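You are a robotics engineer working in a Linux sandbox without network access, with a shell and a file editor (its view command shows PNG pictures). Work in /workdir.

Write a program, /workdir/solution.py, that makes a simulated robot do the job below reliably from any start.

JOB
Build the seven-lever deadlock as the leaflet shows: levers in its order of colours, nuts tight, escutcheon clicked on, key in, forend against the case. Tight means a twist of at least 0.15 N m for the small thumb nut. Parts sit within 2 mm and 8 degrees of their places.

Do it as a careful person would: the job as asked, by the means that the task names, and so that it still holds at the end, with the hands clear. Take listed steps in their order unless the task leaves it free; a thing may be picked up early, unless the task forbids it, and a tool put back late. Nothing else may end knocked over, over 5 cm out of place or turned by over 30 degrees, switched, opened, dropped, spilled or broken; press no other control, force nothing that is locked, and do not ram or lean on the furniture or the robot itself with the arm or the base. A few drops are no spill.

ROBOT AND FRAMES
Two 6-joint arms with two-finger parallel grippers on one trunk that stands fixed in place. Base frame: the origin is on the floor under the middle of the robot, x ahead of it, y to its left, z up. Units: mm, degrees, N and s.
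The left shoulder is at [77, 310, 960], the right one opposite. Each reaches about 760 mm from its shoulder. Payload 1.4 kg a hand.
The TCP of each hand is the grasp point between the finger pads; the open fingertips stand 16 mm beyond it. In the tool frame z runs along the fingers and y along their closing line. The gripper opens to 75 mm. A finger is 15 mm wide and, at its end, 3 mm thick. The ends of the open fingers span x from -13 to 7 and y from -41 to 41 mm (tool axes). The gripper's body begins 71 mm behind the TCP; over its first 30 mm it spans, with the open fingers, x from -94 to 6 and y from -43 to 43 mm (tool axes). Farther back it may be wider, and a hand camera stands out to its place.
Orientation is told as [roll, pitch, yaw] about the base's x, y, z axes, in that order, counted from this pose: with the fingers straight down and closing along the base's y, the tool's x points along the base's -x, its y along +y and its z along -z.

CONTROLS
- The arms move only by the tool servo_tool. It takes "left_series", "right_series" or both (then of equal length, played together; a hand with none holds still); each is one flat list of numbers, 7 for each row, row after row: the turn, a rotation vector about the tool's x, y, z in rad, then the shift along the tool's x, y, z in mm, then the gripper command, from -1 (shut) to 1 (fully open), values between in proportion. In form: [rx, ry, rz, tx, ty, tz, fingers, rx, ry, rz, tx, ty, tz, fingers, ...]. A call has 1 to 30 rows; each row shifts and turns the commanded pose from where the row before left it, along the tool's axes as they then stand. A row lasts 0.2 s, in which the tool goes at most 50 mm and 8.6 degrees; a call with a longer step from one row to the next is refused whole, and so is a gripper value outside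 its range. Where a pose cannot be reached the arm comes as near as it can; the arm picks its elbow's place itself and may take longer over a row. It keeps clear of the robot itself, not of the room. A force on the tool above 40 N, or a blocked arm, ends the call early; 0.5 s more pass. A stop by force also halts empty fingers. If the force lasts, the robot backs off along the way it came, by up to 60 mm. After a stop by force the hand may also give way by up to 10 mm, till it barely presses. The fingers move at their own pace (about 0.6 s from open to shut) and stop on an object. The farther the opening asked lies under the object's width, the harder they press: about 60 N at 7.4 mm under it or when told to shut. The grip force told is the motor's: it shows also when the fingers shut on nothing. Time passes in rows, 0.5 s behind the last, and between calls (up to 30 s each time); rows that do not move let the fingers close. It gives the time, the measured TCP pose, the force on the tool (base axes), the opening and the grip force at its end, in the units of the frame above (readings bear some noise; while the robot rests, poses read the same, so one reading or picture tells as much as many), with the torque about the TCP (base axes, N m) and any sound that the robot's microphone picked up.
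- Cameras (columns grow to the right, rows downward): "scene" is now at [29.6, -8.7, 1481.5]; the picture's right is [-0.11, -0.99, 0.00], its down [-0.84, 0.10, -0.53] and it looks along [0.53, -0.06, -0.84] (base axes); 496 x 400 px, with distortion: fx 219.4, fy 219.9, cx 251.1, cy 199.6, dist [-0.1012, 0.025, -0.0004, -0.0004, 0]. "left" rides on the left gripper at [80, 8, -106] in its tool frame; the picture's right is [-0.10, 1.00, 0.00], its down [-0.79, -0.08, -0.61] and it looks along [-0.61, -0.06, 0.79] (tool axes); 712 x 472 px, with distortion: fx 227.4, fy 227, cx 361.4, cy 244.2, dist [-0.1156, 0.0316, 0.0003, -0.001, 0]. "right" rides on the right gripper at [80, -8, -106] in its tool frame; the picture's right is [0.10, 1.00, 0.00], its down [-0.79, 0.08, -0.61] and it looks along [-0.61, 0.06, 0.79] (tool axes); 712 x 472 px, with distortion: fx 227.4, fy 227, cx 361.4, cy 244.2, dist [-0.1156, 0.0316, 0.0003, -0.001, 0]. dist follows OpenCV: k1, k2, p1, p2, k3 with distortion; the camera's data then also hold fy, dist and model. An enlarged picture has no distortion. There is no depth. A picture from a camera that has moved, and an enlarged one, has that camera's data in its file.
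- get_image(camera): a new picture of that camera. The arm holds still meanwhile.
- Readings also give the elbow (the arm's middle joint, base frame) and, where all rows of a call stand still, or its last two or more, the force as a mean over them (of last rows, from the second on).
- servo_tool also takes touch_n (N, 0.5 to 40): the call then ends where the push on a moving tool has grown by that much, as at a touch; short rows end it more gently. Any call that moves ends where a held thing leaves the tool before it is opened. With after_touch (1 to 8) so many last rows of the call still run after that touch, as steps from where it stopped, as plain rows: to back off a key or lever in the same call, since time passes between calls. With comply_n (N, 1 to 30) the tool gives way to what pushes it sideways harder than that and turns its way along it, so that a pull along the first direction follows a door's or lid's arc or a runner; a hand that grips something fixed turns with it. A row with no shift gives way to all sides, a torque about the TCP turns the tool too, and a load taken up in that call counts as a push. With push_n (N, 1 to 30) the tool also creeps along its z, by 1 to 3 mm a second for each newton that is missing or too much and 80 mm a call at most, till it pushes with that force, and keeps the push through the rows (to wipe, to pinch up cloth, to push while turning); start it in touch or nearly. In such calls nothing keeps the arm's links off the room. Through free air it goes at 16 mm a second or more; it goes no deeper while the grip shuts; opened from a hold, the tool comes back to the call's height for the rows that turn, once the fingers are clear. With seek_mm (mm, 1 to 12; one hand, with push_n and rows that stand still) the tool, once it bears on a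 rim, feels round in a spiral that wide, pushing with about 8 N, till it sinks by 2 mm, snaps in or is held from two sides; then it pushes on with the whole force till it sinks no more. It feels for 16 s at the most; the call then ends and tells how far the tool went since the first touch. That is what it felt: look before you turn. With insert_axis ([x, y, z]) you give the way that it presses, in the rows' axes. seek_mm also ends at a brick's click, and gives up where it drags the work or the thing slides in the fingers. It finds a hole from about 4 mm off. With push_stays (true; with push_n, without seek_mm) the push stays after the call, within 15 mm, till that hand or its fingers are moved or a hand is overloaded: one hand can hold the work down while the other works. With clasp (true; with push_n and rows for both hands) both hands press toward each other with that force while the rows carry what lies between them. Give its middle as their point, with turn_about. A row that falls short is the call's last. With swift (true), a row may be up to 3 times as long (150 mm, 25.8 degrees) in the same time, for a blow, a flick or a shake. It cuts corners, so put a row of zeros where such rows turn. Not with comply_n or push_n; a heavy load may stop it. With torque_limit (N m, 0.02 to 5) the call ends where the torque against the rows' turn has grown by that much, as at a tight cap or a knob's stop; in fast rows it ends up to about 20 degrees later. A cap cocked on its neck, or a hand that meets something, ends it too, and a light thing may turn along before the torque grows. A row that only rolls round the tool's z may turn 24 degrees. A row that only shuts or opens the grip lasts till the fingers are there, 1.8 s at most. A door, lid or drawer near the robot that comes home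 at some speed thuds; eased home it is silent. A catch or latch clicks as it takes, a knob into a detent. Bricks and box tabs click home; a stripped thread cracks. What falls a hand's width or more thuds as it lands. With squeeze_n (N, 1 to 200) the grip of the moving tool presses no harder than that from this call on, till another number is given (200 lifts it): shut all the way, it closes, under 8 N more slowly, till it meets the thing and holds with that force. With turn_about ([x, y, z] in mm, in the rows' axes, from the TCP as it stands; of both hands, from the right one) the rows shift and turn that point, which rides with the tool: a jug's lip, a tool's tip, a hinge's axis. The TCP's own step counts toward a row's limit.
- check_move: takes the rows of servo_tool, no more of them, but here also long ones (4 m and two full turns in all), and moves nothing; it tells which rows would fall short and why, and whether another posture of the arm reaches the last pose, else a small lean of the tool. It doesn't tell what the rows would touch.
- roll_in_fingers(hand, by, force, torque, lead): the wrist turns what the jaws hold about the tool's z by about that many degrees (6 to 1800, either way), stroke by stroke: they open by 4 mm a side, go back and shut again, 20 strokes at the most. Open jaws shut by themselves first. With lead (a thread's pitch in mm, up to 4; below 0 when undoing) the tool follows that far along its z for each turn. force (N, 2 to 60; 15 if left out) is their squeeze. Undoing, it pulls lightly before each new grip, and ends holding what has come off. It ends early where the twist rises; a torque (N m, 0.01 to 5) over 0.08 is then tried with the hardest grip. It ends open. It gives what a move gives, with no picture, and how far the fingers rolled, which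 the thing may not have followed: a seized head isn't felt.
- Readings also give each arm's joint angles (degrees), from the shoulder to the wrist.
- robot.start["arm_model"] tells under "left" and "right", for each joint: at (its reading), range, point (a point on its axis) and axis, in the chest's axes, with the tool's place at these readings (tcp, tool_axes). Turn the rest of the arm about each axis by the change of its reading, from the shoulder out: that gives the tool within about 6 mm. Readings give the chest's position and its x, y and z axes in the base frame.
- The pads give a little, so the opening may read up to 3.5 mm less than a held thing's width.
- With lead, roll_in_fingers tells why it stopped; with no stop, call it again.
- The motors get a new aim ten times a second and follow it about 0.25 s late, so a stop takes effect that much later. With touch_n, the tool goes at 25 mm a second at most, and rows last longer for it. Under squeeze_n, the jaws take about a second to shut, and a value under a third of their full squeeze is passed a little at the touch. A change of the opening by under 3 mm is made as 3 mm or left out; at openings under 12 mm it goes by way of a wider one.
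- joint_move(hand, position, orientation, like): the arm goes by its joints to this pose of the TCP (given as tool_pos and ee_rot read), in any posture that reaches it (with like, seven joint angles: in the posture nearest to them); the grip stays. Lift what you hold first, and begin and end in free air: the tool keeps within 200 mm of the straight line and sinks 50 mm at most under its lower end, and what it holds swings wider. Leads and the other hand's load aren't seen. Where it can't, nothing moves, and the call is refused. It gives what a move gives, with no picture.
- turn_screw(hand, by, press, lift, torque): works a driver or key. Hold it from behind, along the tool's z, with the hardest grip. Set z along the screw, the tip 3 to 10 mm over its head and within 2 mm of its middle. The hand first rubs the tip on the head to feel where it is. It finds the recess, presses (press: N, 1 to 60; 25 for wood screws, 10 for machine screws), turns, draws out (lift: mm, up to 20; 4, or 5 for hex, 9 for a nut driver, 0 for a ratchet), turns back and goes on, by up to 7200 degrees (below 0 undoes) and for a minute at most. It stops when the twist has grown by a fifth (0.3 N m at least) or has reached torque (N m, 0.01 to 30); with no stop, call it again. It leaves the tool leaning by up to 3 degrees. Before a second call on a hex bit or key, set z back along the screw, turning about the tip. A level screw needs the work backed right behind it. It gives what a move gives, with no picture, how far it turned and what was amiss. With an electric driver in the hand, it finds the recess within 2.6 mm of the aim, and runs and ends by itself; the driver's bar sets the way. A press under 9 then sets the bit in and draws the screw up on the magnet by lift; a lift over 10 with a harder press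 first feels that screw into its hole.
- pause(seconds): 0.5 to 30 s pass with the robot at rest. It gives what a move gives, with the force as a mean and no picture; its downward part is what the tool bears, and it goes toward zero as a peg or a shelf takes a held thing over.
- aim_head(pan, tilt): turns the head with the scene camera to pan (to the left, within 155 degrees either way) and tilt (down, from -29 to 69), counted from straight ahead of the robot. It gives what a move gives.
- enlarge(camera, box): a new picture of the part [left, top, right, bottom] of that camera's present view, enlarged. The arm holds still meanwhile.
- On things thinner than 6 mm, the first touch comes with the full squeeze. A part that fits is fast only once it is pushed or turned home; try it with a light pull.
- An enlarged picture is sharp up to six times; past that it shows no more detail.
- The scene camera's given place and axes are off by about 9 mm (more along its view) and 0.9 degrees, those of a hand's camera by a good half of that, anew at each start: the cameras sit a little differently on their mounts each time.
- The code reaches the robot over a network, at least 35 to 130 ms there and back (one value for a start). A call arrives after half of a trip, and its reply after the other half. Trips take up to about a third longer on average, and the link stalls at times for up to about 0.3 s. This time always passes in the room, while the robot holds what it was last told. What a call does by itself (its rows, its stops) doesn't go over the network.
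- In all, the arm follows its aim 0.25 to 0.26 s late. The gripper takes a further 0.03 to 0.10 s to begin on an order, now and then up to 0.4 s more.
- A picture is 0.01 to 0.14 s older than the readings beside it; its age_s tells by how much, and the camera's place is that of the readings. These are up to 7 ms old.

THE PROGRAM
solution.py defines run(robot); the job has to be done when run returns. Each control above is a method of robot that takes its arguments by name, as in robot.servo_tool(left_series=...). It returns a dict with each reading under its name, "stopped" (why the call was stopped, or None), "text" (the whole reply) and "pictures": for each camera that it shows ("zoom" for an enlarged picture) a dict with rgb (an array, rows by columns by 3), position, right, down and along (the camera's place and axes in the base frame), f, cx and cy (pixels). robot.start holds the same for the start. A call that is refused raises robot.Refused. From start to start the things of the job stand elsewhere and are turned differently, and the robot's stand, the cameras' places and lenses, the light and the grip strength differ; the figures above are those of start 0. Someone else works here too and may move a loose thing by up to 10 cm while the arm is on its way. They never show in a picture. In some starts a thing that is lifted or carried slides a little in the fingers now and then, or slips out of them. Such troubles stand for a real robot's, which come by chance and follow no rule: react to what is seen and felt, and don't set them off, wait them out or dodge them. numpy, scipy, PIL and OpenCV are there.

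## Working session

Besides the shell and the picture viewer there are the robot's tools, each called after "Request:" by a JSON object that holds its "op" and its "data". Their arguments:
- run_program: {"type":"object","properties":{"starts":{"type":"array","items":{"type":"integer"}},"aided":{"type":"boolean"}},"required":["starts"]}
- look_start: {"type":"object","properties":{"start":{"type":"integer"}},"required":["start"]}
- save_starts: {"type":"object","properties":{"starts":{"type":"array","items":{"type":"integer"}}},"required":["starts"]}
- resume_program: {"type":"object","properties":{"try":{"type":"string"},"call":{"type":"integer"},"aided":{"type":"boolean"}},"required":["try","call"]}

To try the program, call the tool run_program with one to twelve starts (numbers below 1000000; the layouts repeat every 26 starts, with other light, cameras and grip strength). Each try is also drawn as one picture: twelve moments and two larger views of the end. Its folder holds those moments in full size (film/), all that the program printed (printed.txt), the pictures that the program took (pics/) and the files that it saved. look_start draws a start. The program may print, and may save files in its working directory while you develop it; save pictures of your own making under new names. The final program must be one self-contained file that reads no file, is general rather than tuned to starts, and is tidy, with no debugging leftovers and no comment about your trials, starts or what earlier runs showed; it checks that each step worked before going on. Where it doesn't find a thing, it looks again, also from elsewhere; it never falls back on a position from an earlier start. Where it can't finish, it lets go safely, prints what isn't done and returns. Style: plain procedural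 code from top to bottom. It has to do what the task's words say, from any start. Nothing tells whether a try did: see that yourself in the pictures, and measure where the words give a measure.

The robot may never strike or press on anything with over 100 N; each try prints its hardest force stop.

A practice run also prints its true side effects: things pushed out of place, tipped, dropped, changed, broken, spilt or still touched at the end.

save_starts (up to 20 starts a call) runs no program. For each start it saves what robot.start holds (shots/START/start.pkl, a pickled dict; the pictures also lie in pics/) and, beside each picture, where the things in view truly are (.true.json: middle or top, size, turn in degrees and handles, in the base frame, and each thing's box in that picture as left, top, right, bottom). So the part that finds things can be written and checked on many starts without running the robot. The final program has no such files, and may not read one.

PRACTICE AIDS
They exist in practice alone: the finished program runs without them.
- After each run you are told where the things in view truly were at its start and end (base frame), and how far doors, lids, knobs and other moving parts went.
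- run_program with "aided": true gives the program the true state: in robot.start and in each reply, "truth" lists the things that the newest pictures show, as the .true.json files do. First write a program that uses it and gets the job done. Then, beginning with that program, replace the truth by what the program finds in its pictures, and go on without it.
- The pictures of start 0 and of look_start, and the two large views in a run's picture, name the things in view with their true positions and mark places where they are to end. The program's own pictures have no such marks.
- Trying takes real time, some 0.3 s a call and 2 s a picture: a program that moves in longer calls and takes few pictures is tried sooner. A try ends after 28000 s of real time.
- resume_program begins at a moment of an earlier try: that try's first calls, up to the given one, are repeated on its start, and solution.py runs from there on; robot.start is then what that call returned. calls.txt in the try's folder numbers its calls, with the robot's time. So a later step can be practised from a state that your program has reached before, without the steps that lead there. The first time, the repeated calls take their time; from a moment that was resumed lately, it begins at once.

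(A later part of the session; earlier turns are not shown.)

```bash
cd /workdir/dev; cat look.py
```

```text
from scipy.optimize import least_squares, linear_sum_assignment
from plan import *

# ---------------------------------------------------------------- finding things
# A thing has a kind, a pose, a shape, and a stand (a shape in its frame) while it rests on one.
TOP = flat(500, -10, TABLE)
TOP_HALF = (330, 570)
FINGER_REACH = 1.3    # mm by which the fingers reach beyond their fitted outline
ON_EDGE = ("key", "forend")    # parts that stand on edge, and show only that edge to the hand that holds them
TILTS = [(0, 0), (0, -15), (0, 15), (0, -30), (0, 30), (-22, 0), (22, 0), *product((-20, 20), repeat=2)]    # of a part that leans on something
KIT = {"case": 1, "key": 1, "forend": 1, "cover": 1, "slide": 1, "lever": 7, "guide": 1, "escutcheon": 1, "nut": 2}


def stitch(pics, f):
    """Joins enlarged pictures of one camera into one."""
    low = np.min([-np.array([p["cx"], p["cy"]]) / p["f"] for p in pics], 0) * f
    high = np.max([(np.array(p["rgb"].shape[1::-1]) - (p["cx"], p["cy"])) / p["f"] for p in pics], 0) * f
    size = tuple(int(n) for n in high - low)
    total, weight = np.zeros((*size[::-1], 3), np.float32), np.zeros(size[::-1], np.float32)
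    for p in pics:
        k = f / p["f"]
        M = np.array([[k, 0, -k * p["cx"] - low[0]], [0, k, -k * p["cy"] - low[1]]])
        fade = np.outer(*[np.minimum(np.arange(n), np.arange(n)[::-1]).clip(0, 20) for n in p["rgb"].shape[:2]])
        fade = cv2.warpAffine(fade.astype(np.float32), M, size) + 1e-4
        total += fade[..., None] * cv2.warpAffine(p["rgb"], M, size, flags=cv2.INTER_CUBIC, borderMode=cv2.BORDER_REPLICATE)
        weight += fade
    return {**pics[0], "rgb": (total / weight[..., None]).round().astype(np.uint8), "f": f, "cx": -low[0], "cy": -low[1]}


def top_view():
    """The whole work top in one sharp view from the scene camera."""
    lens = S.lenses["scene"]
    rim = apply(TOP, [(x * TOP_HALF[0], y * TOP_HALF[1], z) for x in (-1, 1) for y in (-1, 0, 1) for z in (0, 40)])
    uv = np.clip(lens_pixels("scene", apply(inv(S.head), rim)), 0, lens["size"])
    tile = lens["size"] * max(lens["f"] / 1250, 1 / 6)
    low, high = uv.min(0), uv.max(0) - tile
    xs, ys = (np.linspace(a, b, int(np.ceil((b - a) / t / 0.92)) + 1) for a, b, t in zip(low, high, tile))
    pics = [enlarge("scene", np.array([x, y]), np.array([x, y]) + tile) for y in ys for x in xs]
    return {**make_view(stitch(pics, 1300.0)), "pose": S.head, "name": "scene"}


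def lay_flat(C, thing, T, z):
    """The level pose at height z that shows to the camera at C as T (camera frame) does."""
    W = C @ T
    mid = corners(looks(thing), np.eye(4)).mean(0) * (thing.kind != "leaflet")
    origin, seen = C[:3, 3], apply(W, mid)
    level = pose(R=W[:3, :3]) if thing.kind == "leaflet" else flat(yaw=yaw_of(W))
    return shifted(level, origin + (seen - origin) * (z + mid[2] - origin[2]) / (seen[2] - origin[2]) - apply(level, mid))


def face_colour(view, T, spots):
    """The median log colour at spots of a face with pose T (camera frame)."""
    uv = np.clip(np.round(pixels(view, apply(T, spots))).astype(int), 0, view["size"] - 1)
    return np.log(np.median(view["rgb"][uv[:, 1], uv[:, 0]], 0) + 8.0)


def lever_colour(view, lever):
    """A lever's colour in a view of the scene camera, from the part of it that the robot does not hide."""
    spots = np.array([(x, y, LEVER) for x in (-18, -15, -12, -8, -4, 0, 24, 27) for y in (-5, -2, 2, 5)])
    C = inv(view["pose"])
    shown = ~hidden(apply(C, apply(lever.pose, spots) - (6, 0, 0)), apply(C, ROBOT["quads"]))
    return face_colour(view, C @ lever.pose, spots[shown] if shown.any() else spots[:4])


def colour_gaps(some, others):
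    d = np.array(some)[:, None] - np.array(others)
    light = d.mean(2, keepdims=True)
    return ((d - light) ** 2).sum(2) + 0.2 * light[..., 0] ** 2


def overlap(a, b):
    """Whether two things would take the same room on the top."""
    hulls = [cv2.convexHull(corners(t.shape, t.pose)[:, :2].astype(np.float32)) for t in (a, b)]
    return cv2.intersectConvexConvex(*hulls)[0] > 0.25 * min(cv2.contourArea(h) for h in hulls)


def sightings(view, kind, centre, half, count):
    """Things of a kind that may lie in the view as they were laid out, within half of centre, each with its score."""
    C = inv(view["pose"])
    height, stand = STANDS.get(kind, (0.0, None))
    yaw, turn = (0, 0) if kind == "nut" else (-90, 30) if kind == "case" else (-90, 90) if stand and kind != "lever" else (0, 180)
    found = []
    for guess in scan(view, placed(MARKS[kind], flat(yaw=yaw)), C @ flat(*centre[:2], TABLE + height), half, turn, count=count):
        thing = SimpleNamespace(kind=kind, shape=SHAPES[kind], stand=stand, built=kind == "case", sure=False, perched=False, missed=[])
        shape = stand if kind == "cover" else looks(thing)
        thing.seen, thing.score = search(view, shape, guess @ flat(yaw=yaw), 4, 0, (0.7, 0.7, 3, 5, 5, 6), apply(C, ROBOT["quads"]), 1)
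        thing.pose = thing.home = lay_flat(view["pose"], thing, thing.seen, TABLE + height)
        found.append(thing)
    return found


def pick_out(view, found, count, known):
    """The best of the sightings that are neither hidden by known things nor in their place."""
    chosen = []
    for thing in sorted(found, key=lambda t: -t.score):
        if len(chosen) == count or thing.score < 0.5:
            break
        middle = apply(thing.seen, corners(thing.shape, np.eye(4)).mean(0, keepdims=True))
        behind = thing.kind != "case" and hidden(middle, screens(view, known + chosen))[0]
        if not behind and not any(overlap(thing, other) for other in known + chosen if other.kind != "leaflet"):
            chosen.append(thing)
    return chosen


def screens(view, things):
    """The faces of the things, of the empty stands, of the robot and of the hands that are out, in the view's frame."""
    quads = [shape["quads"] for shape in (ROBOT, *S.stands)] + [apply(t.pose, looks(t)["quads"]) for t in things]
    quads += [apply(hand(side), fingers(S.now[side + "_opening"])["quads"]) for side in (S.working, S.watching) if side]
    if S.working not in (view["name"], None):
        quads.append(apply(hand(S.working), BODY["quads"]))
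    return apply(inv(view["pose"]), np.concatenate(quads))


def survey():
    """Finds the leaflet, the case and all parts."""
    view = top_view()
    for kind, count in KIT.items():
        found = sightings(view, kind, TOP[:3, 3], TOP_HALF, 10 + 3 * count)
        S.things += pick_out(view, found, count, S.things)
    return view


def find_sheet(view):
    """The pose (camera frame) and score of the bright four-cornered sheet that has the leaflet's panels."""
    grey = cv2.GaussianBlur(view["rgb"].min(2), (0, 0), 0.7)
    K = np.array([[view["f"], 0, view["c"][0]], [0, view["f"], view["c"][1]], [0, 0, 1]])
    fits = [(np.eye(4), 0.0)]
    for level in range(60, 250, 8):
        for contour in cv2.findContours(np.uint8(grey > level), cv2.RETR_EXTERNAL, cv2.CHAIN_APPROX_SIMPLE)[0]:
            hull = cv2.convexHull(contour, clockwise=True)
            quad = cv2.approxPolyDP(hull, 0.02 * cv2.arcLength(hull, True), True)[:, 0].astype(float)
            if len(quad) == 4 and cv2.contourArea(hull) > 0.04 * view["f"] ** 2:
                quad = np.roll(quad, -np.argmax(quad[:, 1] - quad[:, 0]), 0)
                _, turn, shift = cv2.solvePnP(np.c_[SHEET, np.zeros(4)], quad, K, None, flags=cv2.SOLVEPNP_SQPNP)
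                T = pose(shift.ravel(), rot(np.degrees(turn.ravel())))
                fits.append(refine(view, SHAPES["leaflet"], T, T, (5, 5, 5, 20, 20, 30), reaches=(3, 2, 1.5, 1)))
    return max(fits, key=lambda fit: fit[1])


def read_leaflet():
    """Finds the leaflet, and gives the colours that it shows for the seven levers, first to last."""
    region = [(x, y, z) for x in (450, 1050) for y in (-480, 480) for z in (TABLE, TABLE + 320)]
    for least in (0.3, 0.5):
        view = look("scene", np.array(region))
        T, score = find_sheet(view)
        if score < least:
            return None
        region = corners(SHAPES["leaflet"], view["pose"] @ T, 25)
    leaflet = SimpleNamespace(kind="leaflet", shape=SHAPES["leaflet"], stand=None, built=False, seen=T)
    leaflet.pose = lay_flat(view["pose"], leaflet, T, TABLE)
    S.things.append(leaflet)
    lever = np.array([(32.5 + k, 51.5 - 0.33 * k + d, 0) for k in range(-4, 3) for d in (-1, 0, 1)])
    return [face_colour(view, T, lever + (PANEL_X + PANEL_W * (k % 6), PANEL_Y + PANEL_H * (2 - k // 6), 0)) for k in range(2, 9)]


def find_fingers(side):
    """Finds where the hand's camera sits, from its picture of the fingers."""
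    arm = S.arms[side]
    poses = []
    for opening in (75, 45):
        shape = fingers(set_jaws(side, opening))
        view = look(side, apply(hand(side), [(x, y, z) for x in (-35, 15) for y in (-58, 58) for z in (-25, 25)]))
        fits = [search(view, shape, inv(arm.mount) @ flat(z=z), 9, 0, (0.4, 0.4, 0.4, 4, 4, 4)) for z in (-5, 0, 5)]
        poses.append(max(fits, key=lambda fit: fit[1]))
    if min(score for _, score in poses) < 0.4:
        return False
    arm.mount = flat(z=-FINGER_REACH) @ inv(blend(poses[0][0], poses[1][0], 0.5))
    return True


def viewpoints(side, point, maps, distance=100.0):
    """Joint angles at which the hand's camera has the point in view from well above."""
    found = []
    for yaw in range(-120, 121, 20):
        for lean in (0, -20, -40):
            T = tool_pose(point, yaw, lean) @ flat(-15 + 0.7 * lean, 0, -distance)
            q = inverse(side, T)
            if joint_room(q) > 8 and hand_room(maps, T, 75, "wide") > 35:
                found.append(q)
    return found


def look_round(point, radius):
    """A hand camera's view of the top within radius of the point, or None where no hand can have one."""
    maps = height_maps()
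    for distance in (1.2 * radius, 1.2 * radius + 60, 1.2 * radius + 120):
        aim = np.array([np.clip(point[0], 250, 700), point[1], TABLE + 20])
        options = [(side, q) for side in SIGN for q in viewpoints(side, aim, maps, distance)]
        if options:
            cameras = [(forward(side, q) @ S.arms[side].mount)[:3, 3] for side, q in options]
            costs = [np.linalg.norm(C[:2] - (max(point[0], 230), point[1])) + 60 * (side != S.working) for C, (side, _) in zip(cameras, options)]
            side, q = options[int(np.argmin(costs))]
            S.arms[side].opening = 75.0
            travel(side, forward(side, q), 25)
            return look(side, corners(block(-radius, radius, -radius, radius, 0, 30), flat(*point[:2], TABLE)))
    return None


def adjust(sights, mounts, head):
    """Fits the joints' offsets, the cameras' poses and the landmarks' places to all sights of the landmarks."""
    marks = list({id(thing): thing for _, _, thing, _ in sights}.values())
    start = [t.pose for t in marks]

    def unpack(x):
        for k, (side, arm) in enumerate(S.arms.items()):
            arm.offset = arm.usual = x[9 * k:9 * k + 6]
            arm.mount = pose(R=rot(x[9 * k + 6:9 * k + 9])) @ mounts[side]
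        S.head = head @ pose(x[21:24], rot(x[18:21]))
        for thing, T, (dx, dy, yaw) in zip(marks, start, x[24:].reshape(-1, 3)):
            thing.pose = T @ flat(dx, dy, 0, yaw)

    def errors(x):
        unpack(x)
        out = [x[:24] / np.r_[np.tile([0.7] + [1.5] * 5 + [0.4] * 3, 2), [0.6] * 3, 5, 5, 9]]
        for name, q, thing, seen in sights:
            C = S.head if name == "scene" else forward(name, q + S.arms[name].offset) @ S.arms[name].mount
            a, b = (corners(looks(thing), T) for T in (seen, inv(C) @ thing.pose))
            miss = (a[:, :2] / a[:, 2:] - b[:, :2] / b[:, 2:]) * a[:, 2].mean() / 1.5
            out.append(miss.ravel() / (1 + (miss ** 2).mean() / 4) ** 0.25)
        return np.concatenate(out)

    fit = least_squares(errors, np.zeros(24 + 3 * len(marks)), method="lm")
    return errors(fit.x)


def calibration_tour(side):
    """Things to look at with a hand, each with the joint angles for it: the case from three sides, and parts far apart."""
    case, maps, tour = of_kind("case")[0], height_maps(), []
    options = viewpoints(side, apply(case.pose, (0, 0, 40)), maps)
    for _ in range(min(3, len(options))):
        tour.append((case, max(options, key=lambda q: min([np.linalg.norm(q - seen) for _, seen in tour], default=-abs(q[5])))))
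    parts = [(t, viewpoints(side, t.pose[:3, 3], maps)) for t in of_kind("lever", "key", "slide") if t.pose[1, 3] * SIGN[side] > -100]
    parts = [(t, min(options, key=lambda q: abs(q[5]))) for t, options in parts if options]
    for _ in range(min(2, len(parts))):
        tour.append(max(parts, key=lambda part: min([gap(part[0].pose, t.pose)[0] for t, _ in tour], default=0)))
    return tour


def match(shot):
    """The pose (camera frame) in which a shot's thing shows, or None."""
    side, thing = shot.side, shot.thing
    C = inv(forward(side, shot.q + S.arms[side].offset) @ S.arms[side].mount)
    tilts = [(0, 0, 0)] + [(a, b, 0) for a in (-4, 4) for b in (-4, 4)] * (thing.kind == "case")
    for tilt in tilts:
        for z in (0, -14, 14, -28, 28)[:5 if thing.kind == "case" else 3]:
            guess = C @ thing.pose @ pose((0, 0, z), rot(tilt))
            seen, score = search(shot.view, looks(thing), guess, 26 if thing.kind == "lever" else 50, 8, (3, 3, 3, 8, 8, 10), shot.hide, 2)
            if score > 0.52:
                return seen
    return None


def calibrate():
    """Looks at the case and some parts with each hand, to learn where the hands and the scene camera truly are."""
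    case = of_kind("case")[0]
    mounts, head = {side: arm.mount for side, arm in S.arms.items()}, S.head
    sights, unmatched = [("scene", None, case, case.seen)], []

    def add_sight(shot):
        seen = match(shot)
        note("sight", shot.side, shot.thing, seen is not None)
        if seen is not None:
            sights.extend([("scene", None, shot.thing, shot.thing.seen)] * (shot.thing is not case) + [(shot.side, shot.q, shot.thing, seen)])
            adjust(sights, mounts, head)
            for thing in S.things:
                if not any(thing is sight[2] for sight in sights):
                    thing.pose = lay_flat(S.head, thing, thing.seen, thing.pose[2, 3])
        return seen is not None

    for side in S.arms:
        for thing, q in calibration_tour(side):
            travel(side, forward(side, q), 35)
            view = look(side, corners(looks(thing), thing.pose, (45, 45, 0)))
            shot = SimpleNamespace(side=side, q=read_joints(side), thing=thing, view=view, hide=screens(view, []))
            if not add_sight(shot):
                unmatched.append(shot)
    for shot in unmatched:
        add_sight(shot)
    for side in S.arms:
        if sum(name == side for name, *_ in sights) < 2:
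            raise Stuck(f"the {side} hand's camera does not find the case")


def near(point, without=None):
    return [t for t in S.things if t is not without and t is not S.held and np.linalg.norm(t.pose[:2, 3] - point[:2]) < 170]
< truncated lines 286-298 >
..._share(view, shape, T, hide):
    """How much of a shape's outline lies in the view and is not hidden."""
    return len(outline(view, shape, T, hide)[0]) / (len(outline(view, shape, T, margin=-1e4)[0]) + 1)


def take_bearings(view, thing, point):
    """Corrects where a hand's view of a thing was taken from, by the lock, a stand or a part on one near the point; False where none shows."""
    shapes = [placed(lock_shape(), of_kind("case")[0].pose), *[shape for shape in S.stands if len(shape["ends"])]]
    shapes += [placed(looks(t), t.pose) for t in S.things if t.stand is not None and t is not thing]
    marks = [(shape, pose(corners(shape, np.eye(4)).mean(0))) for shape in shapes]
    hide = screens(view, [])
    for shape, F in sorted(marks, key=lambda mark: np.linalg.norm(mark[1][:2, 3] - point[:2]))[:3]:
        shape, guess = placed(shape, inv(F)), inv(view["pose"]) @ F
        if shown_share(view, shape, guess, hide) > 0.6:
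            fits = [search(view, shape, guess @ flat(z=z), 14, 0, (1, 1, 2, 6, 6, 6), hide, 2) for z in (-7, 0, 7)]
            T, score = max(fits, key=lambda fit: fit[1])
            note("bearings", score, inv(guess) @ T)
            if score > 0.5:
                view["pose"] = shifted(view["pose"], (F - view["pose"] @ T)[:3, 3])
                place_hand(view["name"], view["pose"] @ inv(S.arms[view["name"]].mount))
                return True
    return False


def float_of(thing, T, play):
    """How far a part that seems to be perched at T is above what it lies on, within play."""
    return np.clip(headroom(height_maps(thing)["tight"], apply(T, surface(thing.shape["quads"], 2.0))), -play, play)


def locate(side, thing):
    """Measures a loose thing's pose with a hand's camera; False where it is not there."""
    rest, sway = rest_of(thing), 5 if thing.perched else 0.5
    shape, L, spread = placed(looks(thing), rest), thing.pose @ inv(rest), (sway, sway, 4, 6, 6, 3)
    halves = (0, 180) if not thing.sure and thing.kind in ("guide", "escutcheon", "forend", "cover", "key") else (0,)
    for radius, turn, heights in ((9, 10, (0,)), (24, 20, (-7, 0, 7))):
        view = look(side, corners(shape, L, np.r_[1, 1, 0] * (40 if thing.perched else radius + 3)))
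        play = 2 if thing.perched and take_bearings(view, thing, L[:3, 3]) else 10
        C, hide = inv(view["pose"]), screens(view, near(L[:3, 3], thing))
        turn *= thing.kind != "nut" or abs(rest[2, 2]) < 0.5
        fits = [max((search(view, shape, C @ L @ flat(z=z, yaw=yaw), radius, turn, spread, hide) for z in heights), key=lambda fit: fit[1])
                for yaw in halves]
        T, score = fits[int(fits[-1][1] > fits[0][1] + 0.1 * (thing.stand is not None))]
        note("locate", thing, [f[1] for f in fits], inv(L) @ view["pose"] @ T)
        if score > least_score(thing):
            break
    else:
        return False
    if thing.kind == "lever" and not thing.sure:
        shapes = [lever_shape(cut) for cut in range(len(BELLIES))]
        (T, _), thing.shape = max(((refine(view, s, T, T, spread, hide, (2.5, 1.5, 1)), s) for s in shapes), key=lambda fit: fit[0][1])
    W = view["pose"] @ T
    if thing.perched:
        error = float_of(thing, W @ rest, play)
    else:
        W, error = flat(*W[:3, 3], yaw_of(W)), W[2, 3] - L[2, 3]
    place_hand(side, shifted(hand(side), (0, 0, -error)))
    thing.pose, thing.sure = shifted(W, (0, 0, -error)) @ rest, True
    return True


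def search_views(last):
    """Views in which to look for a lost thing, each with the middle and half size of what it shows."""
    if last is not None:
        yield look_round(last, 90), last, 80
        park()
        yield top_view(), TOP[:3, 3], TOP_HALF
    spots = [np.array([x, y, TABLE]) for x in (230, 400, 570, 720) for y in range(-425, 426, 170)]
    for spot in spots if last is None else sorted(spots, key=lambda spot: np.linalg.norm(spot - last)):
        yield look_round(spot, 110), spot, 100


def find_missing():
    """Looks with the hands for the parts that the scene camera does not show."""
    views = search_views(None)
    while missing := [kind for kind, count in KIT.items() if len(of_kind(kind)) < count]:
        view, centre, half = next(views, (None, None, None))
        if centre is None:
            raise Stuck(f"the {missing[0]} is nowhere to be seen")
        for kind in missing if view else ():
            S.things += pick_out(view, sightings(view, kind, centre, half, 10), KIT[kind] - len(of_kind(kind)), S.things)


def lying_fits(view, thing, centre, half, tilts, guesses=()):
    """The poses in which a loose part may lie within half of centre, on the top or perched on something, the likeliest first."""
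    C, top, own = inv(view["pose"]), height_maps(thing)["tight"], surface(thing.shape["quads"], 3.0)
    twins, leaflet = [C @ t.pose for t in of_kind(thing.kind) if t is not thing], of_kind("leaflet")[0]
    hide = np.concatenate([screens(view, []), 0.2 * apply(C @ leaflet.pose, block(-218, 218, -3, 305, -1, 0)["quads"])])
    around = centre + np.mgrid[-1:1:41j, -1:1:41j, 0:1].reshape(3, -1).T * np.r_[np.ones(2) * half + 30, 0]
    highest = min(heights_at(top, around).max(), TABLE + RIM + COVER)

    def is_twin(W):
        T = C @ W
        alike = [other for other in twins if thing.kind == "nut" or abs(T[:3, 0] @ other[:3, 0]) > 0.98]
        return any(np.linalg.norm(T[:3, 3] * other[2, 3] / T[2, 3] - other[:3, 3]) < 6 for other in alike)

    def covered(W):
        return np.mean(heights_at(top, apply(W, own)) > TABLE)

    def fit(W, rest, may_perch=True):
        shape, L = placed(looks(thing), rest), C @ W @ inv(rest)
        for perched in {covered(W) > 0, covered(W) > 0.4} & {False, may_perch}:
            sway = 12 if perched else 1
            T, score = refine(view, shape, L, L, (sway, sway, 5, 5, 5, 6), hide)
            P, shown = view["pose"] @ T, len(outline(view, shape, T, hide)[0])
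            borne = abs(headroom(top, apply(P @ rest, own))) < 11 if perched else abs(P[2, 3] - TABLE) < 11 and tilt_of(P) < 6
            if borne and score > least_score(thing) and shown_share(view, shape, T, hide) > 0.5 and not is_twin(P @ rest):
                worth = (score - 0.2 - 0.03 * perched) * np.sqrt(shown * T[2, 3] / view["f"])
                if weakest_share(view, shape, T, hide) > 0.55 * score:
                    fits.append(SimpleNamespace(pose=P @ rest, score=score, perched=perched, worth=worth))

    fits = []
    for W, z in product(guesses, (-5, 0, 5)):
        rest = rest_of(SimpleNamespace(kind=thing.kind, pose=W))
        for T in scan(view, placed(looks(thing), rest), C @ W @ inv(rest) @ flat(z=z), 12, 6, hide, 2):
            fit(view["pose"] @ T @ rest, rest)
    rests = RESTS[thing.kind][thing.kind == "key":None if thing.sure or thing.kind != "lever" else 1]
    bare = blanked(view, screens(view, [t for t in S.things if t is not thing]))
    for rest in rests:
        for T in scan(bare, placed(looks(thing), rest), C @ flat(*centre[:2], TABLE), half, 180):
            fit(view["pose"] @ T @ rest, rest, False)
    for rest, tilt in product(rests, tilts):
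        Q, may_perch = pose(R=rot((*tilt, 0))) @ rest, thing.kind == "lever" or is_squat(thing, rest)
        for height in np.arange(TABLE + 8 * any(tilt), highest + 8 if may_perch else TABLE + 1, 20 if any(tilt) else 17):
            poses = [view["pose"] @ T @ Q for T in scan(view, placed(looks(thing), Q), C @ flat(*centre[:2], height), half, 180, count=12)]
            poses = [W for W in poses if abs(headroom(top, apply(W, own))) < 14 or height == TABLE and covered(W) < 0.4]
            for W in [W for W in poses if not is_twin(W)][:3]:
                fit(W, rest, may_perch)
    return sorted(fits, key=lambda found: -found.worth)


def look_closely(thing, T):
    """A close view of a part that may lie at T, from another side than the last view; None where no hand can have one."""
    maps, spots, options = height_maps(), apply(T, surface(thing.shape["quads"], 5.0)), []
    middle, other_eye = middle_of(thing, T), eye(S.working or "scene")[:3, 3]
    quads = np.concatenate([shape["quads"] for shape in (ROBOT, *S.stands, *[placed(looks(t), t.pose) for t in near(middle, thing)])])
    for side, distance in product(SIGN, (55, 90, 220)):
        for q in viewpoints(side, middle, maps, distance):
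            C = forward(side, q) @ S.arms[side].mount
            P = apply(inv(C), spots)
            P = P[~hidden(P, apply(inv(C), quads))]
            if len(P) > 3 and trunk_cost(side, forward(side, q), 75) < np.inf:
                a, b = (v / np.linalg.norm(v) for v in (C[:3, 3] - middle, other_eye - middle))
                area = cv2.contourArea(cv2.convexHull(np.float32(P[:, :2] / P[:, 2:])))
                options.append((area * min(0.3 + np.linalg.norm(a - b), 0.8) * (1 + (side == S.working)), side, q))
    if not options:
        return None
    _, side, q = max(options, key=lambda option: option[0])
    S.arms[side].opening = 75.0
    travel(side, forward(side, q), 25)
    return look(side, corners(thing.shape, T, 30))


def confirm(thing, found):
    """Looks closely whether a lost part lies as it was found, and takes its pose where it does."""
    view, middle = look_closely(thing, found.pose), middle_of(thing, found.pose)
    if view is None:
        return False
    play = 2 if take_bearings(view, thing, middle) else 10
    fits = lying_fits(view, thing, middle, 20, TILTS[:1], [found.pose])
    if (fits or [found])[0].perched:
        fits = sorted(fits + lying_fits(view, thing, middle, 20, TILTS[1:]), key=lambda fit: -fit.worth)
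    note("confirm", thing, found.pose, [(f.score, f.worth, f.pose) for f in fits[:2]])
    agreed = fits and max(gap(fits[0].pose, found.pose)) < 12
    if not fits or max(fits[0].score - 0.05, agreed * (fits[0].score + found.score) / 2) < least_score(thing) + 0.04:
        return False
    thing.pose, thing.perched, thing.missed = fits[0].pose, fits[0].perched, []
    if thing.perched:
        thing.pose = shifted(thing.pose, (0, 0, -float_of(thing, thing.pose, play)))
    else:
        put_level(thing)
    return True


def put_level(thing):
    """Takes it that a part lies level on the bare top."""
    L = thing.pose @ inv(rest_of(thing))
    thing.pose, thing.perched, thing.missed = flat(*L[:2, 3], TABLE, yaw_of(L)) @ rest_of(thing), False, []


def find_again(thing):
    """Looks for a part that is not where it was: round that place, on the whole top, then everywhere from close by."""
    last, tried = middle_of(thing), []
    if thing.stand is not None:
        S.stands.append(placed(thing.stand, thing.pose))
        thing.home, thing.stand = thing.pose, None

    def tries_left(found):
        return 1 + (found.score > least_score(thing) + 0.2) - sum(np.linalg.norm(middle_of(thing, found.pose) - p) < 12 for p in tried)

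    for view, centre, half in search_views(last):
        if view and view["name"] != "scene":
            take_bearings(view, thing, centre)
        for tilts, least in ((TILTS[:1], least_score(thing) + 0.1), (TILTS, 0)) if view else ():
            fits = lying_fits(view, thing, centre, half, tilts, [thing.home, thing.pose])
            note("lying", thing, [(f.score, f.worth, f.pose) for f in fits[:3]])
            for _ in range(2):
                fits = [found for found in fits if found.score > least and tries_left(found) > 0]
                if fits:
                    if confirm(thing, fits[0]):
                        note("found again", thing, thing.pose, thing.perched)
                        return
                    tried.append(middle_of(thing, fits[0].pose))
    raise Stuck(f"the {thing.kind} is nowhere to be seen")


def held_pose():
    return hand(S.working) @ S.in_hand


def lock_shape():
    """The case with all that is built into it and shows, in the case's frame."""
    frame = inv(of_kind("case")[0].pose)
    return join(*[placed(t.shape, frame @ t.pose) for t in S.things if t.built and t.kind != "cover"])


def look_at_lock(side, seated=None):
    """Finds where the hand truly is from a picture of the lock; gives the view, or None where the lock does not show."""
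    case = of_kind("case")[0]
    points = corners(SHAPES["case"], case.pose, (4, -8, 0))
    if S.held or seated:
        points = np.vstack([points, corners(S.held.shape, held_pose(), 6) if S.held else corners(seated.shape, seated.seat, 3)])
    view = look(side, points)
    hide = screens(view, [t for t in near(case.pose[:3, 3]) if not t.built])
    if S.held:
        hide = np.concatenate([hide, apply(inv(view["pose"]) @ held_pose(), looks(S.held)["quads"])])
    guess, shape, spread = inv(view["pose"]) @ case.pose, lock_shape(), (0.3, 0.3, 0.6, 4, 4, 3)
    T, score = max(refine(view, shape, guess, guess, spread, hide), search(view, shape, guess, 6, 0, spread, hide, 1), key=lambda fit: fit[1])
    for z in (0, -9, 9):
        if score < 0.42:
            T, score = max((T, score), search(view, shape, guess @ flat(z=z), 22, 3, (1.5, 1.5, 2, 6, 6, 6), hide), key=lambda fit: fit[1])
    note("lock", score, inv(guess) @ T)
    if score < 0.36:
        return None
    view["pose"] = case.pose @ inv(T)
    place_hand(side, view["pose"] @ inv(S.arms[side].mount))
    return view


def find_in_hand(views):
    """Measures how the held part sits in the fingers, where it may have slid; False where it does not show well enough."""
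    guess, shape, H = held_pose(), looks(S.held), hand(S.working)
    sights = [(view, inv(view["pose"]), screens(view, near(H[:3, 3]))) for view in views]
    turns = S.held.kind != "nut"
    spread = (1.5, 1.5, 1.5 if turns else 0.01, 2, 2, 2)

    def best(starts):
        return max((refine_in(sights, shape, P, P, spread) for P in starts), key=lambda fit: fit[1], default=(guess, 0.0))

    def scanned(P, radius, turn, count):
        view, C, hide = sights[0]
        return [] if S.held.kind in ON_EDGE else [view["pose"] @ T for T in scan(view, shape, C @ P, radius, turn * turns, hide, count)]

    T, score = best([guess])
    slid = [shifted(guess, 4 * H[:3, :3] @ (np.cos(a), 0, np.sin(a))) for a in np.arange(8) * np.pi / 4]
    other = best(slid + scanned(guess, 4, 4, 2))
    T, score = other if other[1] > score + 0.03 else (T, score)
    if score < (0.3 if S.held.kind == "cover" else 0.5):
        rolls = range(-12, 13, 6) if S.held.kind == "key" and S.width > 20 else (0,)
        swings = [rot((0, tilt, 0) + roll * S.in_hand[:3, 0]) for tilt in range(-21, 22, 7) for roll in rolls]
        tilted = [H @ pose((0, 0, 12 + z), swing) @ flat(z=-12) @ S.in_hand for swing in swings for z in (-3, 0, 3)]
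        other = best([Q for P in tilted for Q in scanned(P, 7, 6, 1) or [P]])
        T, score = other if other[1] > score + 0.1 else (T, score)
    note("in hand", S.held, score, inv(guess) @ T)
    if score > 0.33:
        S.in_hand = inv(H) @ T
    return score > 0.33
```

```bash
cd /workdir/dev; cat grasp.py
```

```text
from look import *

# ---------------------------------------------------------------- choosing a grip and picking up
# For each kind: where the fingers go (x, y, height of their tips), the axis that they close along, the width there, and a cost.
GRIPS = {
    "guide": [(0, 0, 12, "x", 16, 0), (0, 0, 12, "y", 18, 0)],
    "slide": [(-5.5, 0, 11, "x", 4.9, 0), (-5.5, 0, 11, "y", 4.9, 2), (47, 0, 3, "y", 25.6, 1)],
    "lever": [(0, -2.5, -2, "x", 62, 0), (-8, 0, -2, "y", 24, 2), (23, 0, -2, "y", 24, 4), (-11, 0, 0.4, "y", 24, 3)],
    "cover": [(0, 0, -1.5, "y", 58, 0), (-15, 0, -1.5, "y", 58, 1), (15, 0, -1.5, "y", 58, 1)],
    "nut": [(0, 0, 3, "round", 20.5, 0)],
    "escutcheon": [(0, 0, 6.5, "x", 21.6, 0), (0, 0, 6.5, "y", 26.6, 1)],
    "key": [(0, 0, 52, "x", 3.7, 0)],
    "forend": [(0, y, 24, "x", 4, abs(y) / 20) for y in (-36, -28, -20, 34)],
}
# For a part that lies turned over: the point that the pads close on, the axis that they close along, and the width there.
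X_AXIS, Y_AXIS, Z_AXIS = np.eye(3)
SITES = {
    "guide": [((0, 0, 11), X_AXIS, 16), ((0, 0, 11), Y_AXIS, 18)],
    "slide": [((-5.5, 0, 17), X_AXIS, 4.9), ((36, 0, 6.6), Z_AXIS, 13.3), ((36, 0, -2), Y_AXIS, 25.6), ((-45, 0, -1), Y_AXIS, 20),
              *[((34, 0.9 * sign, 5.5), (0, 0.788 * sign, 0.616), 28.4) for sign in (-1, 1)]],
    "lever": [((23, 0, 1.3), Y_AXIS, 24), ((-11, 0, 1.3), Y_AXIS, 24), ((0, -2.5, 1.3), X_AXIS, 62),
              *[((x, y, 1.3), Z_AXIS, LEVER) for x in (0, -16, 22) for y in (-13, 13)]],
    "cover": [((x, 0, 2), Y_AXIS, 58) for x in (-25, 0, 25)],
    "nut": [((0, 0, 7), X_AXIS, 20.5), ((0, 0, 7), Y_AXIS, 20.5)],
    "escutcheon": [((0, 0, 8), X_AXIS, 21.6), ((0, 0, 8), Y_AXIS, 26.6)],
    "key": [((0, 0, 29), Y_AXIS, 5.5), ((0, 0, 59), Y_AXIS, 25.6), ((0, 0, 57), X_AXIS, 3.7)],
    "forend": [((0, -23.75, 13.75), Y_AXIS, 40.5), ((0, 33.75, 13.75), Y_AXIS, 20.5), ((0, -10, 17), Z_AXIS, 34)],
}
TOPPLES = {"slide": (38, 0, 6.6), "nut": (0, 0, 7), "escutcheon": (0, 0, 8), "key": (0, 0, 59)}    # where a part on its side is pushed over
CLOSING = {"x": (90, -90), "y": (0, 180), "round": range(0, 360, 20)}
TIP_CORNERS = np.array([(-12.9, 0, 7), (-5.6, 0, 15.2), (-3, 0, 16), (5, 0, 16), (6.2, 0, 15.2)])
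DROP = {"lever": 9.0, "cover": 4.0, "slide": 3.0, "nut": 8.0, "key": 23.0}    # how far above its seat a part may be let go
TIPPING = {"lever": 78, "cover": 78, "key": 70, "slide": 23, "forend": 2}    # from how many degrees off a rest a part still falls into it, if not 12
SHORT = {"forend": 7.0}    # how far short of its seat a part is let go, to be pushed home
LEANS = (0, -10, -17, -24, -31, -38, -45, -52, 12, 24, 31, 38)
GRIP_REACH = 650.0    # how far from under a shoulder a part on the top can be gripped
SQUEEZE = 40.0
HOVER = 35.0
BACK_OFF = 18.0


def grip_pose(yaw, lean, x, y, tip, roll=0.0):
    """The tool's pose that has the pads on the upright line through x, y and the lowest fingertips at the height tip."""
    G = tool_pose((0, 0, 0), yaw, lean) @ flat(yaw=roll) @ flat(-0.4, 0, -10)
    return shifted(G, (x, y, tip - apply(G, TIP_CORNERS)[:, 2].min()))


def lean_cost(lean):
    return 0.04 * abs(lean) + 0.01 * max(abs(lean) - 20, 0) ** 2


def sites_of(thing, rest):
    """Where a part that lies in that rest can be held, as in GRIPS."""
    if rest[2, 2] == 1:
        return GRIPS[thing.kind]
    return [(*apply(rest, point) - (0, 0, 7.5), "xy"[int(abs(rest[1, :3] @ axis) > 0.5)], width, min(2 * k, 10))
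            for k, (point, axis, width) in enumerate(SITES[thing.kind]) if abs(rest[2, :3] @ axis) < 0.1 and apply(rest, point)[2] > 0]


def grips_of(thing, rest, z, fine=False):
    """The ways to hold a part that lies in that rest at height z, each with the tool's pose in its frame; a skew grip only serves to carry it."""
    upright, grips = rest[2, 2] == 1, []
    twists = (0, -12, 12, -22, 22, -32, 32) if fine and (not upright or thing.kind in ("guide", "slide", "escutcheon")) else (0,)
    leans = (*range(-58, 33, 3), 34, 35, 36, 37, 38) if fine else LEANS if upright else (0, -20, 20, -35, -45, -51, 32)
    own = None if upright else maps_of([placed(thing.shape, TOP @ rest)])
    for x, y, tip, axis, width, cost in sites_of(thing, rest):
        tips = {max(tip, TABLE + 0.4 - z)} if z < TABLE + 0.1 or not thing.perched else {max(tip, -2), max(tip, 0.6)}
        for low, yaw, lean in product(tips, CLOSING[axis], leans):
            if upright or hand_room(own, TOP @ grip_pose(yaw, lean, x, y, low), width + 1.5, "tight") > 0:
                grips += [SimpleNamespace(pose=inv(rest) @ grip_pose(yaw + twist, lean, x, y, low), width=width, skew=abs(twist),
                                          cost=cost + 2 * (low > min(tips)) + lean_cost(lean) * (1 if upright else 0.3) + 0.2 * abs(twist),
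                                          grounded=0 < low < 0.5, seats=(upright or thing.kind == "key") and not twist) for twist in twists]
    return grips


def camera_rise(T):
    """How much higher than the fingers at T the hand's camera is."""
    return T[2, :3] @ (80, 0, -106)


def hover_over(T):
    """The pose above T from which the hand's camera looks well down on what lies there."""
    return shifted(T, (0, 0, max(HOVER, 95 - camera_rise(T))))


def dip_of(T, spare):
    """How much lower the lower finger of a tilted hand is for being open by spare; it slides up as it shuts."""
    return abs(T[2, 1]) * (spare / 2 + 3)


def openings(grip, T, maps):
    """The openings with which the fingers have room round a part, each with a cost."""
    for spare, cost in ((18, 0), (12, 1), (9, 3), (26, 1)):
        opening = min(grip.width + spare, 75)
        if min(hand_room(maps[0], T, opening, "near") + dip_of(T, spare), hand_room(maps[1], T, grip.width, "tight") + dip_of(T, 0)) > 0.2:
            yield cost + dip_of(T, spare), opening


def pick_cost(side, grip, P, maps):
    """What speaks against taking a thing at P with that grip, and the opening for it."""
    T = P @ grip.pose
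    cost = reach_cost(side, (T, hover_over(T)))
    for more, opening in openings(grip, T, maps) if cost < np.inf else ():
        if trunk_cost(side, T, opening) < np.inf:
            return cost + more + trunk_cost(side, T, opening), opening
    return np.inf, 0


def way_in(thing):
    """The direction from a part's seat to where it comes free."""
    return thing.seat[:3, 0 if thing.kind == "forend" else 2]


def release_height(maps, T, width):
    """How far above its seat a part has to be let go for the fingers to have room."""
    return max(-min(hand_room(maps, T, width + spare, "tight") for spare in (0, 3)), 0)


def seat_cost(side, grip, thing, maps):
    """What speaks against seating a thing with that grip, and the seat, turned as is best where it is round."""
    best = (np.inf, thing.seat)
    for yaw in () if not grip.seats else CLOSING["round"] if thing.kind == "nut" else (0,):
        seat = thing.seat @ flat(yaw=yaw)
        T, entry = (shifted(seat @ grip.pose, way_in(thing) * d) for d in (SHORT.get(thing.kind, 0), thing.clear + 4))
        cost = reach_cost(side, (T, entry, shifted(entry, (0, 0, 15)))) + max(-camera_rise(T), 0)
        if cost < best[0] and camera_rise(T) > (-45 if thing.kind == "key" else -9):
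            drop = release_height(maps, T, grip.width)
            tight = max(-hand_room(maps, T, grip.width + 3, "near") - drop, 0)
            if drop < DROP.get(thing.kind, 0.5):
                best = min(best, (cost + 0.8 * drop + 0.1 * min(tight, 20), seat), key=lambda option: option[0])
    return best


def free_spots(thing, top):
    """Places among the kit's things where the bare top has room for a part and a hand, those near the lock and the part first."""
    size = np.linalg.norm(np.ptp(corners(thing.shape, np.eye(4)), axis=0)) / 2
    room = bare_room(top)
    spots = [np.array(p) for p in product(range(240, 620, 30), range(-420, 421, 30)) if cv2.pointPolygonTest(S.ground, p, True) > size / 2]
    spots = [p for p in spots if map_at(room, p[None]) > size + 16]
    spots = sorted(spots, key=lambda p: np.linalg.norm(p - (370, thing.seat[1, 3])) + 0.5 * np.linalg.norm(p - thing.pose[:2, 3]))
    return [flat(*spot, TABLE, yaw) for spot in spots[:12] + spots[12::4] for yaw in range(0, 360, 15)]


def lay_pose(thing, held, width, rest):
    """The pose on a level top, with the hand clear of it, from which a part that is held so settles into that rest; None where there is none."""
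    own, axis = thing.shape["quads"].reshape(-1, 3), np.cross((rest @ held)[:3, 2], (0, 0, -1))
    tips = both_sides(TIP_CORNERS, width + 7)
    falls = thing.kind in ("key", "lever") and not is_squat(thing, rest)
    for angle in () if falls else range(TIPPING.get(thing.kind, 12) + 1):
        P = pose(R=rot(angle * axis / (np.linalg.norm(axis) + 1e-6))) @ rest
        points = apply(P, own)
        P = shifted(P, -np.r_[points[:, :2].min(0) / 2 + points[:, :2].max(0) / 2, points[:, 2].min()])
        if bulk(P @ held, width + 12)[:, 2].min() > 0 and apply(P @ held, tips)[:, 2].min() > (-3.5 if abs((P @ held)[2, 1]) < 0.3 else 0):
            return P
    return None


def lay_cost(side, T, opening, maps):
    """What speaks against laying the held thing down with the hand at T."""
    cost = reach_cost(side, (T, shifted(T @ flat(z=-BACK_OFF), (0, 0, 30))))
    if cost < np.inf and hand_room(maps, shifted(T, (0, 0, 4)), opening, "near") > 0:
        return cost + trunk_cost(side, T @ flat(z=-BACK_OFF), opening)
    return np.inf


def onward_grips(thing, rest, maps):
    """Each hand's best grips on a part that lies in that rest on the top, by which it can be seated or turned nearer to upright."""
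    alone = (maps_of([placed(thing.shape, TOP @ rest)]), maps_of([ROBOT]))
    grips = [grip for grip in grips_of(thing, rest, TABLE) if any(openings(grip, TOP @ rest @ grip.pose, alone))]
    better = [R for R in RESTS[thing.kind] if R[2, 2] > rest[2, 2] + 0.1]
    turns = [[15 * (2 - R[2, 2]) for R in better if lay_pose(thing, grip.pose, grip.width, R) is not None] for grip in grips]
    options = []
    for side in SIGN:
        costs = [(grip.cost + min([seat_cost(side, grip, thing, maps)[0], *turn]), side, grip) for grip, turn in zip(grips, turns)]
        options += [option for option in sorted(costs, key=lambda option: option[0])[:6] if option[0] < np.inf]
    return options


def plan_by_spot(thing, picks, maps):
    """The best of the picks with a pose on the top from which another grip takes the part further; None where there is none."""
    spots, options, now = free_spots(thing, maps[1]["tight"]), [], rest_of(thing)
    for rest in RESTS[thing.kind]:
        gain = rest[2, 2] - now[2, 2]
        lays = [(plan, lay_pose(thing, plan.grip.pose, plan.grip.width, rest)) for plan in picks if gain > -0.1]
        lays = [(plan, P) for plan, P in lays if P is not None][:16]
        onward = onward_grips(thing, rest, maps[1]) if lays else []
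        for L in spots if onward else ():
            after = min([cost + pick_cost(side, grip, L @ rest, maps)[0] for cost, side, grip in onward] + [35 if gain > 0.1 else np.inf])
            for plan, P in lays if after < np.inf else ():
                cost = after - 40 * gain + plan.here + lay_cost(plan.side, L @ P @ plan.grip.pose, plan.opening, maps[1])
                if cost < np.inf:
                    options.append((cost, L @ P, plan))
                    break
    if not options:
        return None
    _, spot, plan = min(options, key=lambda option: option[0])
    plan.spot = spot
    return plan


def plan_for(thing, fine=False):
    """The best grip that takes the thing to its seat, or else to a spot on its way there; None where there is none."""
    maps, rest, picks = (height_maps(), height_maps(thing)), rest_of(thing), []
    for side in SIGN:
        for grip in grips_of(thing, rest, (thing.pose @ inv(rest))[2, 3], fine):
            cost, opening = pick_cost(side, grip, thing.pose, maps)
            if cost < np.inf:
                cost += grip.cost + 4 * sum(side == other and gap(grip.pose, G)[1] < 20 for other, G in thing.missed)
                there, seat = seat_cost(side, grip, thing, maps[1])
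                picks.append(SimpleNamespace(side=side, grip=grip, opening=opening, seat=seat, spot=None, here=cost, there=there))
    best = min(picks, key=lambda plan: plan.here + plan.there + (plan.side != S.working), default=None)
    if best and best.there == np.inf:
        best = plan_by_spot(thing, sorted(picks, key=lambda plan: plan.here), maps)
    return best if best or fine else plan_for(thing, True)


def way_out(side, thing):
    """The sideways shift after which the held thing can rise without catching on something taller."""
    maps = height_maps()
    own = apply(thing.pose, surface(thing.shape["quads"], 2.0))
    own[:, 2] = own[:, 2].max()
    if headroom(maps["near"], own) < 0:
        ring = [np.array([np.cos(a), np.sin(a), 0]) for a in np.arange(12) * np.pi / 6]
        for shift in (length * way for length in range(4, 30, 4) for way in ring):
            free = all(headroom(maps["near"], own + shift + 3 * way) > 0 for way in ring[::3])
            if free and hand_room(maps, shifted(hand(side), shift + (0, 0, 3)), S.width, "near") > 0:
                return shift
    return np.zeros(3)


def pick(thing, plan):
    """Takes the thing as planned; False where it is not where the plan has it, or was not caught."""
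    side, grip, expected = plan.side, plan.grip, thing.pose
    S.arms[side].opening = plan.opening
    travel(side, hover_over(thing.pose @ grip.pose))
    if not locate(side, thing):
        find_again(thing)
        return False
    mm, degrees = gap(expected, thing.pose)
    if mm > 6 or degrees > 8 or pick_cost(side, grip, thing.pose, (height_maps(), height_maps(thing)))[1] < plan.opening:
        if mm < 6 and degrees < 8:
            thing.missed.append((side, grip.pose))
        return False
    T = thing.pose @ grip.pose
    dip = dip_of(T, plan.opening - grip.width)
    caught = move(side, shifted(T, (0, 0, 14 + dip)), within=2.0) and move(side, shifted(T, (0, 0, dip)), 3, within=1.3)
    if caught:
        if dip > 0.3:
            glide(side, line(side, hand(side), shifted(T, (0, 0, -1)), 2), free=False)
        elif grip.grounded:
            glide(side, line(side, T, shifted(T, (0, 0, -5)), 2), free=False)
            place_hand(side, shifted(hand(side), (0, 0, apply(T, TIP_CORNERS)[:, 2].min() - 0.4 - apply(hand(side), TIP_CORNERS)[:, 2].min())))
        note("at grip", inv(T) @ hand(side))
        S.in_hand = inv(hand(side)) @ T @ inv(grip.pose)
        S.width = set_jaws(side, 0, SQUEEZE)
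        note("gripped", S.width, grip.width)
        caught = max(grip.width - 4, 0.8) < S.width < grip.width + 3 + 0.3 * grip.skew
    if not caught:
        thing.missed.append((side, grip.pose))
        set_jaws(side, plan.opening)
        move(side, hover_over(T))
        if len(thing.missed) % 2 == 0:
            find_again(thing)
        return False
    S.in_hand = shifted(S.in_hand, (0, (inv(grip.pose) - S.in_hand)[1, 3], 0))
    if thing.stand is not None:
        S.stands.append(placed(thing.stand, thing.pose))
    S.held, thing.home, thing.stand = thing, thing.pose, None
    aside = way_out(side, thing)
    if aside.any():
        note("way out", aside)
        glide(side, line(side, shifted(hand(side), (0, 0, 3)), shifted(hand(side), aside + (0, 0, 3)), 2), free=False)
    move(side, shifted(hand(side), (0, 0, 30 if thing.kind == "key" else 16)), 4)
    if grip.seats and thing.kind not in ON_EDGE:
        find_in_hand([look(side, corners(thing.shape, held_pose(), 10))])
    return True


def let_go(side, maps, most_rise=0.0, back_off=0.0):
    """Takes the load off, rises till the fingers have room, opens them as far as there is room, and lifts the hand clear."""
    start, width = hand(side), S.width + 1.0
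    glide(side, [joints(side)] * 2, free=False)
    wanted, rise = min(-finger_room(maps["tight"], start, width + 3), most_rise), 0.0
    for _ in range(4):
        short = wanted - (hand(side) - start)[2, 3]
        if wanted > 0.3 and short > 0.3:
            rise += short
            glide(side, line(side, hand(side), shifted(start, (0, 0, min(rise, wanted + 4))), 1), free=False)
    T, thing = hand(side), S.held
    thing.pose, S.held = T @ S.in_hand, None
    spare = max(s for s in (3, 5, 8, 12) if s == 3 or min(finger_room(maps["tight"], T, width + d + 1) for d in (s / 2, s)) > -0.3)
    note("let go", wanted, (T - start)[2, 3], spare)
    set_jaws(side, width - 0.4 + spare)
    if back_off and tilt_of(T) < 160:
        T = T @ flat(z=-back_off)
        move(side, T, 2)
    move(side, shifted(T, (0, 0, 30)), 4)


def set_down(side, spot=None):
    """Puts the held thing on the bare top, in the given pose or wherever there is room."""
    thing, maps = S.held, height_maps()
    if spot is None:
        lays = [P for P in (lay_pose(thing, inv(S.in_hand), S.width, rest) for rest in RESTS[thing.kind]) if P is not None]
        spots = [L @ lays[0] for L in free_spots(thing, maps["tight"])] if lays else []
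        spot = min(spots, key=lambda P: lay_cost(side, P @ inv(S.in_hand), S.width + 12, maps), default=thing.home)
    T = spot @ inv(S.in_hand)
    T = shifted(T, (0, 0, max(TABLE - apply(T, TIP_CORNERS)[:, 2].min(), 0)))
    travel(side, shifted(T, (0, 0, 15)))
    move(side, shifted(T, (0, 0, 8)), 2, within=1.5)
    for start, end in ((8, 1), (1, -3), (-3, -7), (-7, -11), (-11, -15)):
        glide(side, line(side, shifted(T, (0, 0, start)), shifted(T, (0, 0, end)), 2), free=False)
        if (hand(side) - T)[2, 3] > end + 3.5:
            break
    note("set down", thing, inv(T) @ hand(side))
    place_hand(side, shifted(hand(side), (0, 0, (T - hand(side))[2, 3])))
    let_go(side, maps, back_off=BACK_OFF)
    if tilt_of(thing.pose @ inv(rest_of(thing))) > 25 or not is_squat(thing, rest_of(thing)):
        find_again(thing)
    else:
        put_level(thing)


def sweeps(thing, top):
    """Ways for the fingertips that draw a far part nearer, tip one off its side, or drag it toward free room: a cost, the start and the shift."""
    own, normal = apply(thing.pose, surface(thing.shape["quads"], 2.0)), thing.pose[:3, 0 if thing.kind == "key" else 2]
    middle, room = apply(thing.pose, TOPPLES[thing.kind]) if thing.kind in TOPPLES else own.mean(0), bare_room(top)
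    level = normal * (1, 1, 0) / (np.linalg.norm(normal[:2]) + 1e-9)
    out = (middle - (80, np.copysign(300, middle[1]), 0)) * (1, 1, 0) / GRIP_REACH
    if np.linalg.norm(out) > 1:
        behind = middle + out * (((own - middle) @ out).max() + 4)
        ways = [(np.r_[behind[:2], max(own[:, 2].max() - 8, TABLE + 1)], rot((0, 0, yaw)) @ out * -75) for yaw in (0, -20, 20)]
    elif thing.kind in TOPPLES and abs(normal[2]) < 0.85:
        middle[2] = own[:, 2].max() - 17
        ways = [(middle - 27 * way, 48 * way + (0, 0, 20)) for way in (-level, level)[:1 + (thing.kind == "key")]]
    else:
        spot = max(own, key=lambda p: p[2] - 0.7 * np.linalg.norm((p - middle)[:2]))
        ways = [(spot - (0, 0, 4), length * flat(yaw=yaw)[:3, 0]) for length in (20, 35) for yaw in range(0, 360, 30)]
    ways = [way for way in ways if min(headroom(top, own + s * way[1]) for s in (0.3, 0.6, 1)) > min(headroom(top, own), 0) - 1.5]
    ways = [way for way in ways if cv2.pointPolygonTest(S.ground, (middle + way[1])[:2], True) > -20 or way[1] @ (TOP[:3, 3] - middle) > 0]
    return [(0.05 * abs(middle[0] + shift[0] - 400) - map_at(room, own + shift).clip(0, 20).mean(), start, shift) for start, shift in ways]


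def nudge(thing):
    """Shifts a part that no grip fits with the shut fingers, where they have room for that."""
    maps, options = height_maps(thing), []
    slants = ((0, 0), (-20, 0), (-40, 0), (36, 0), *product((-58, -64, 58), (-90, 90)))
    for (cost, start, shift), side, yaw, (lean, roll) in product(sweeps(thing, maps["tight"]), SIGN, range(-120, 121, 20), slants):
        T = grip_pose(yaw, lean, *start, roll)
        poses = [shifted(T, s * shift + (0, 0, 4)) for s in (0, 0.3, 0.6, 1)]
        cost += reach_cost(side, (hover_over(T), T, poses[-1])) + max(trunk_cost(side, P, 0) for P in poses) + lean_cost(lean)
        if cost < np.inf and min(hand_room(maps, P, 0, "near") for P in poses) > 0:
            options.append((cost + abs(T[:3, 0] @ shift) / 15, side, T, shift))
    if options:
        _, side, T, shift = min(options, key=lambda option: option[0])
        note("nudge", thing, side, T, shift)
        S.arms[side].opening, expected = 20.0 if abs(T[2, 1]) > 0.5 else 75.0, middle_of(thing)
        travel(side, hover_over(T))
        if locate(side, thing):
            T = shifted(T, middle_of(thing) - expected)
            set_jaws(side, 0)
            move(side, shifted(T, (0, 0, 12)), 4, within=1.5)
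            glide(side, line(side, hand(side), T, 2) + line(side, T, shifted(T, shift), 2.5), free=False)
            glide(side, [joints(side)] * 2, free=False)
            move(side, shifted(hand(side), (0, 0, 30)), 4)
            thing.pose = shifted(thing.pose, shift * (0.7, 0.7, 0))
```

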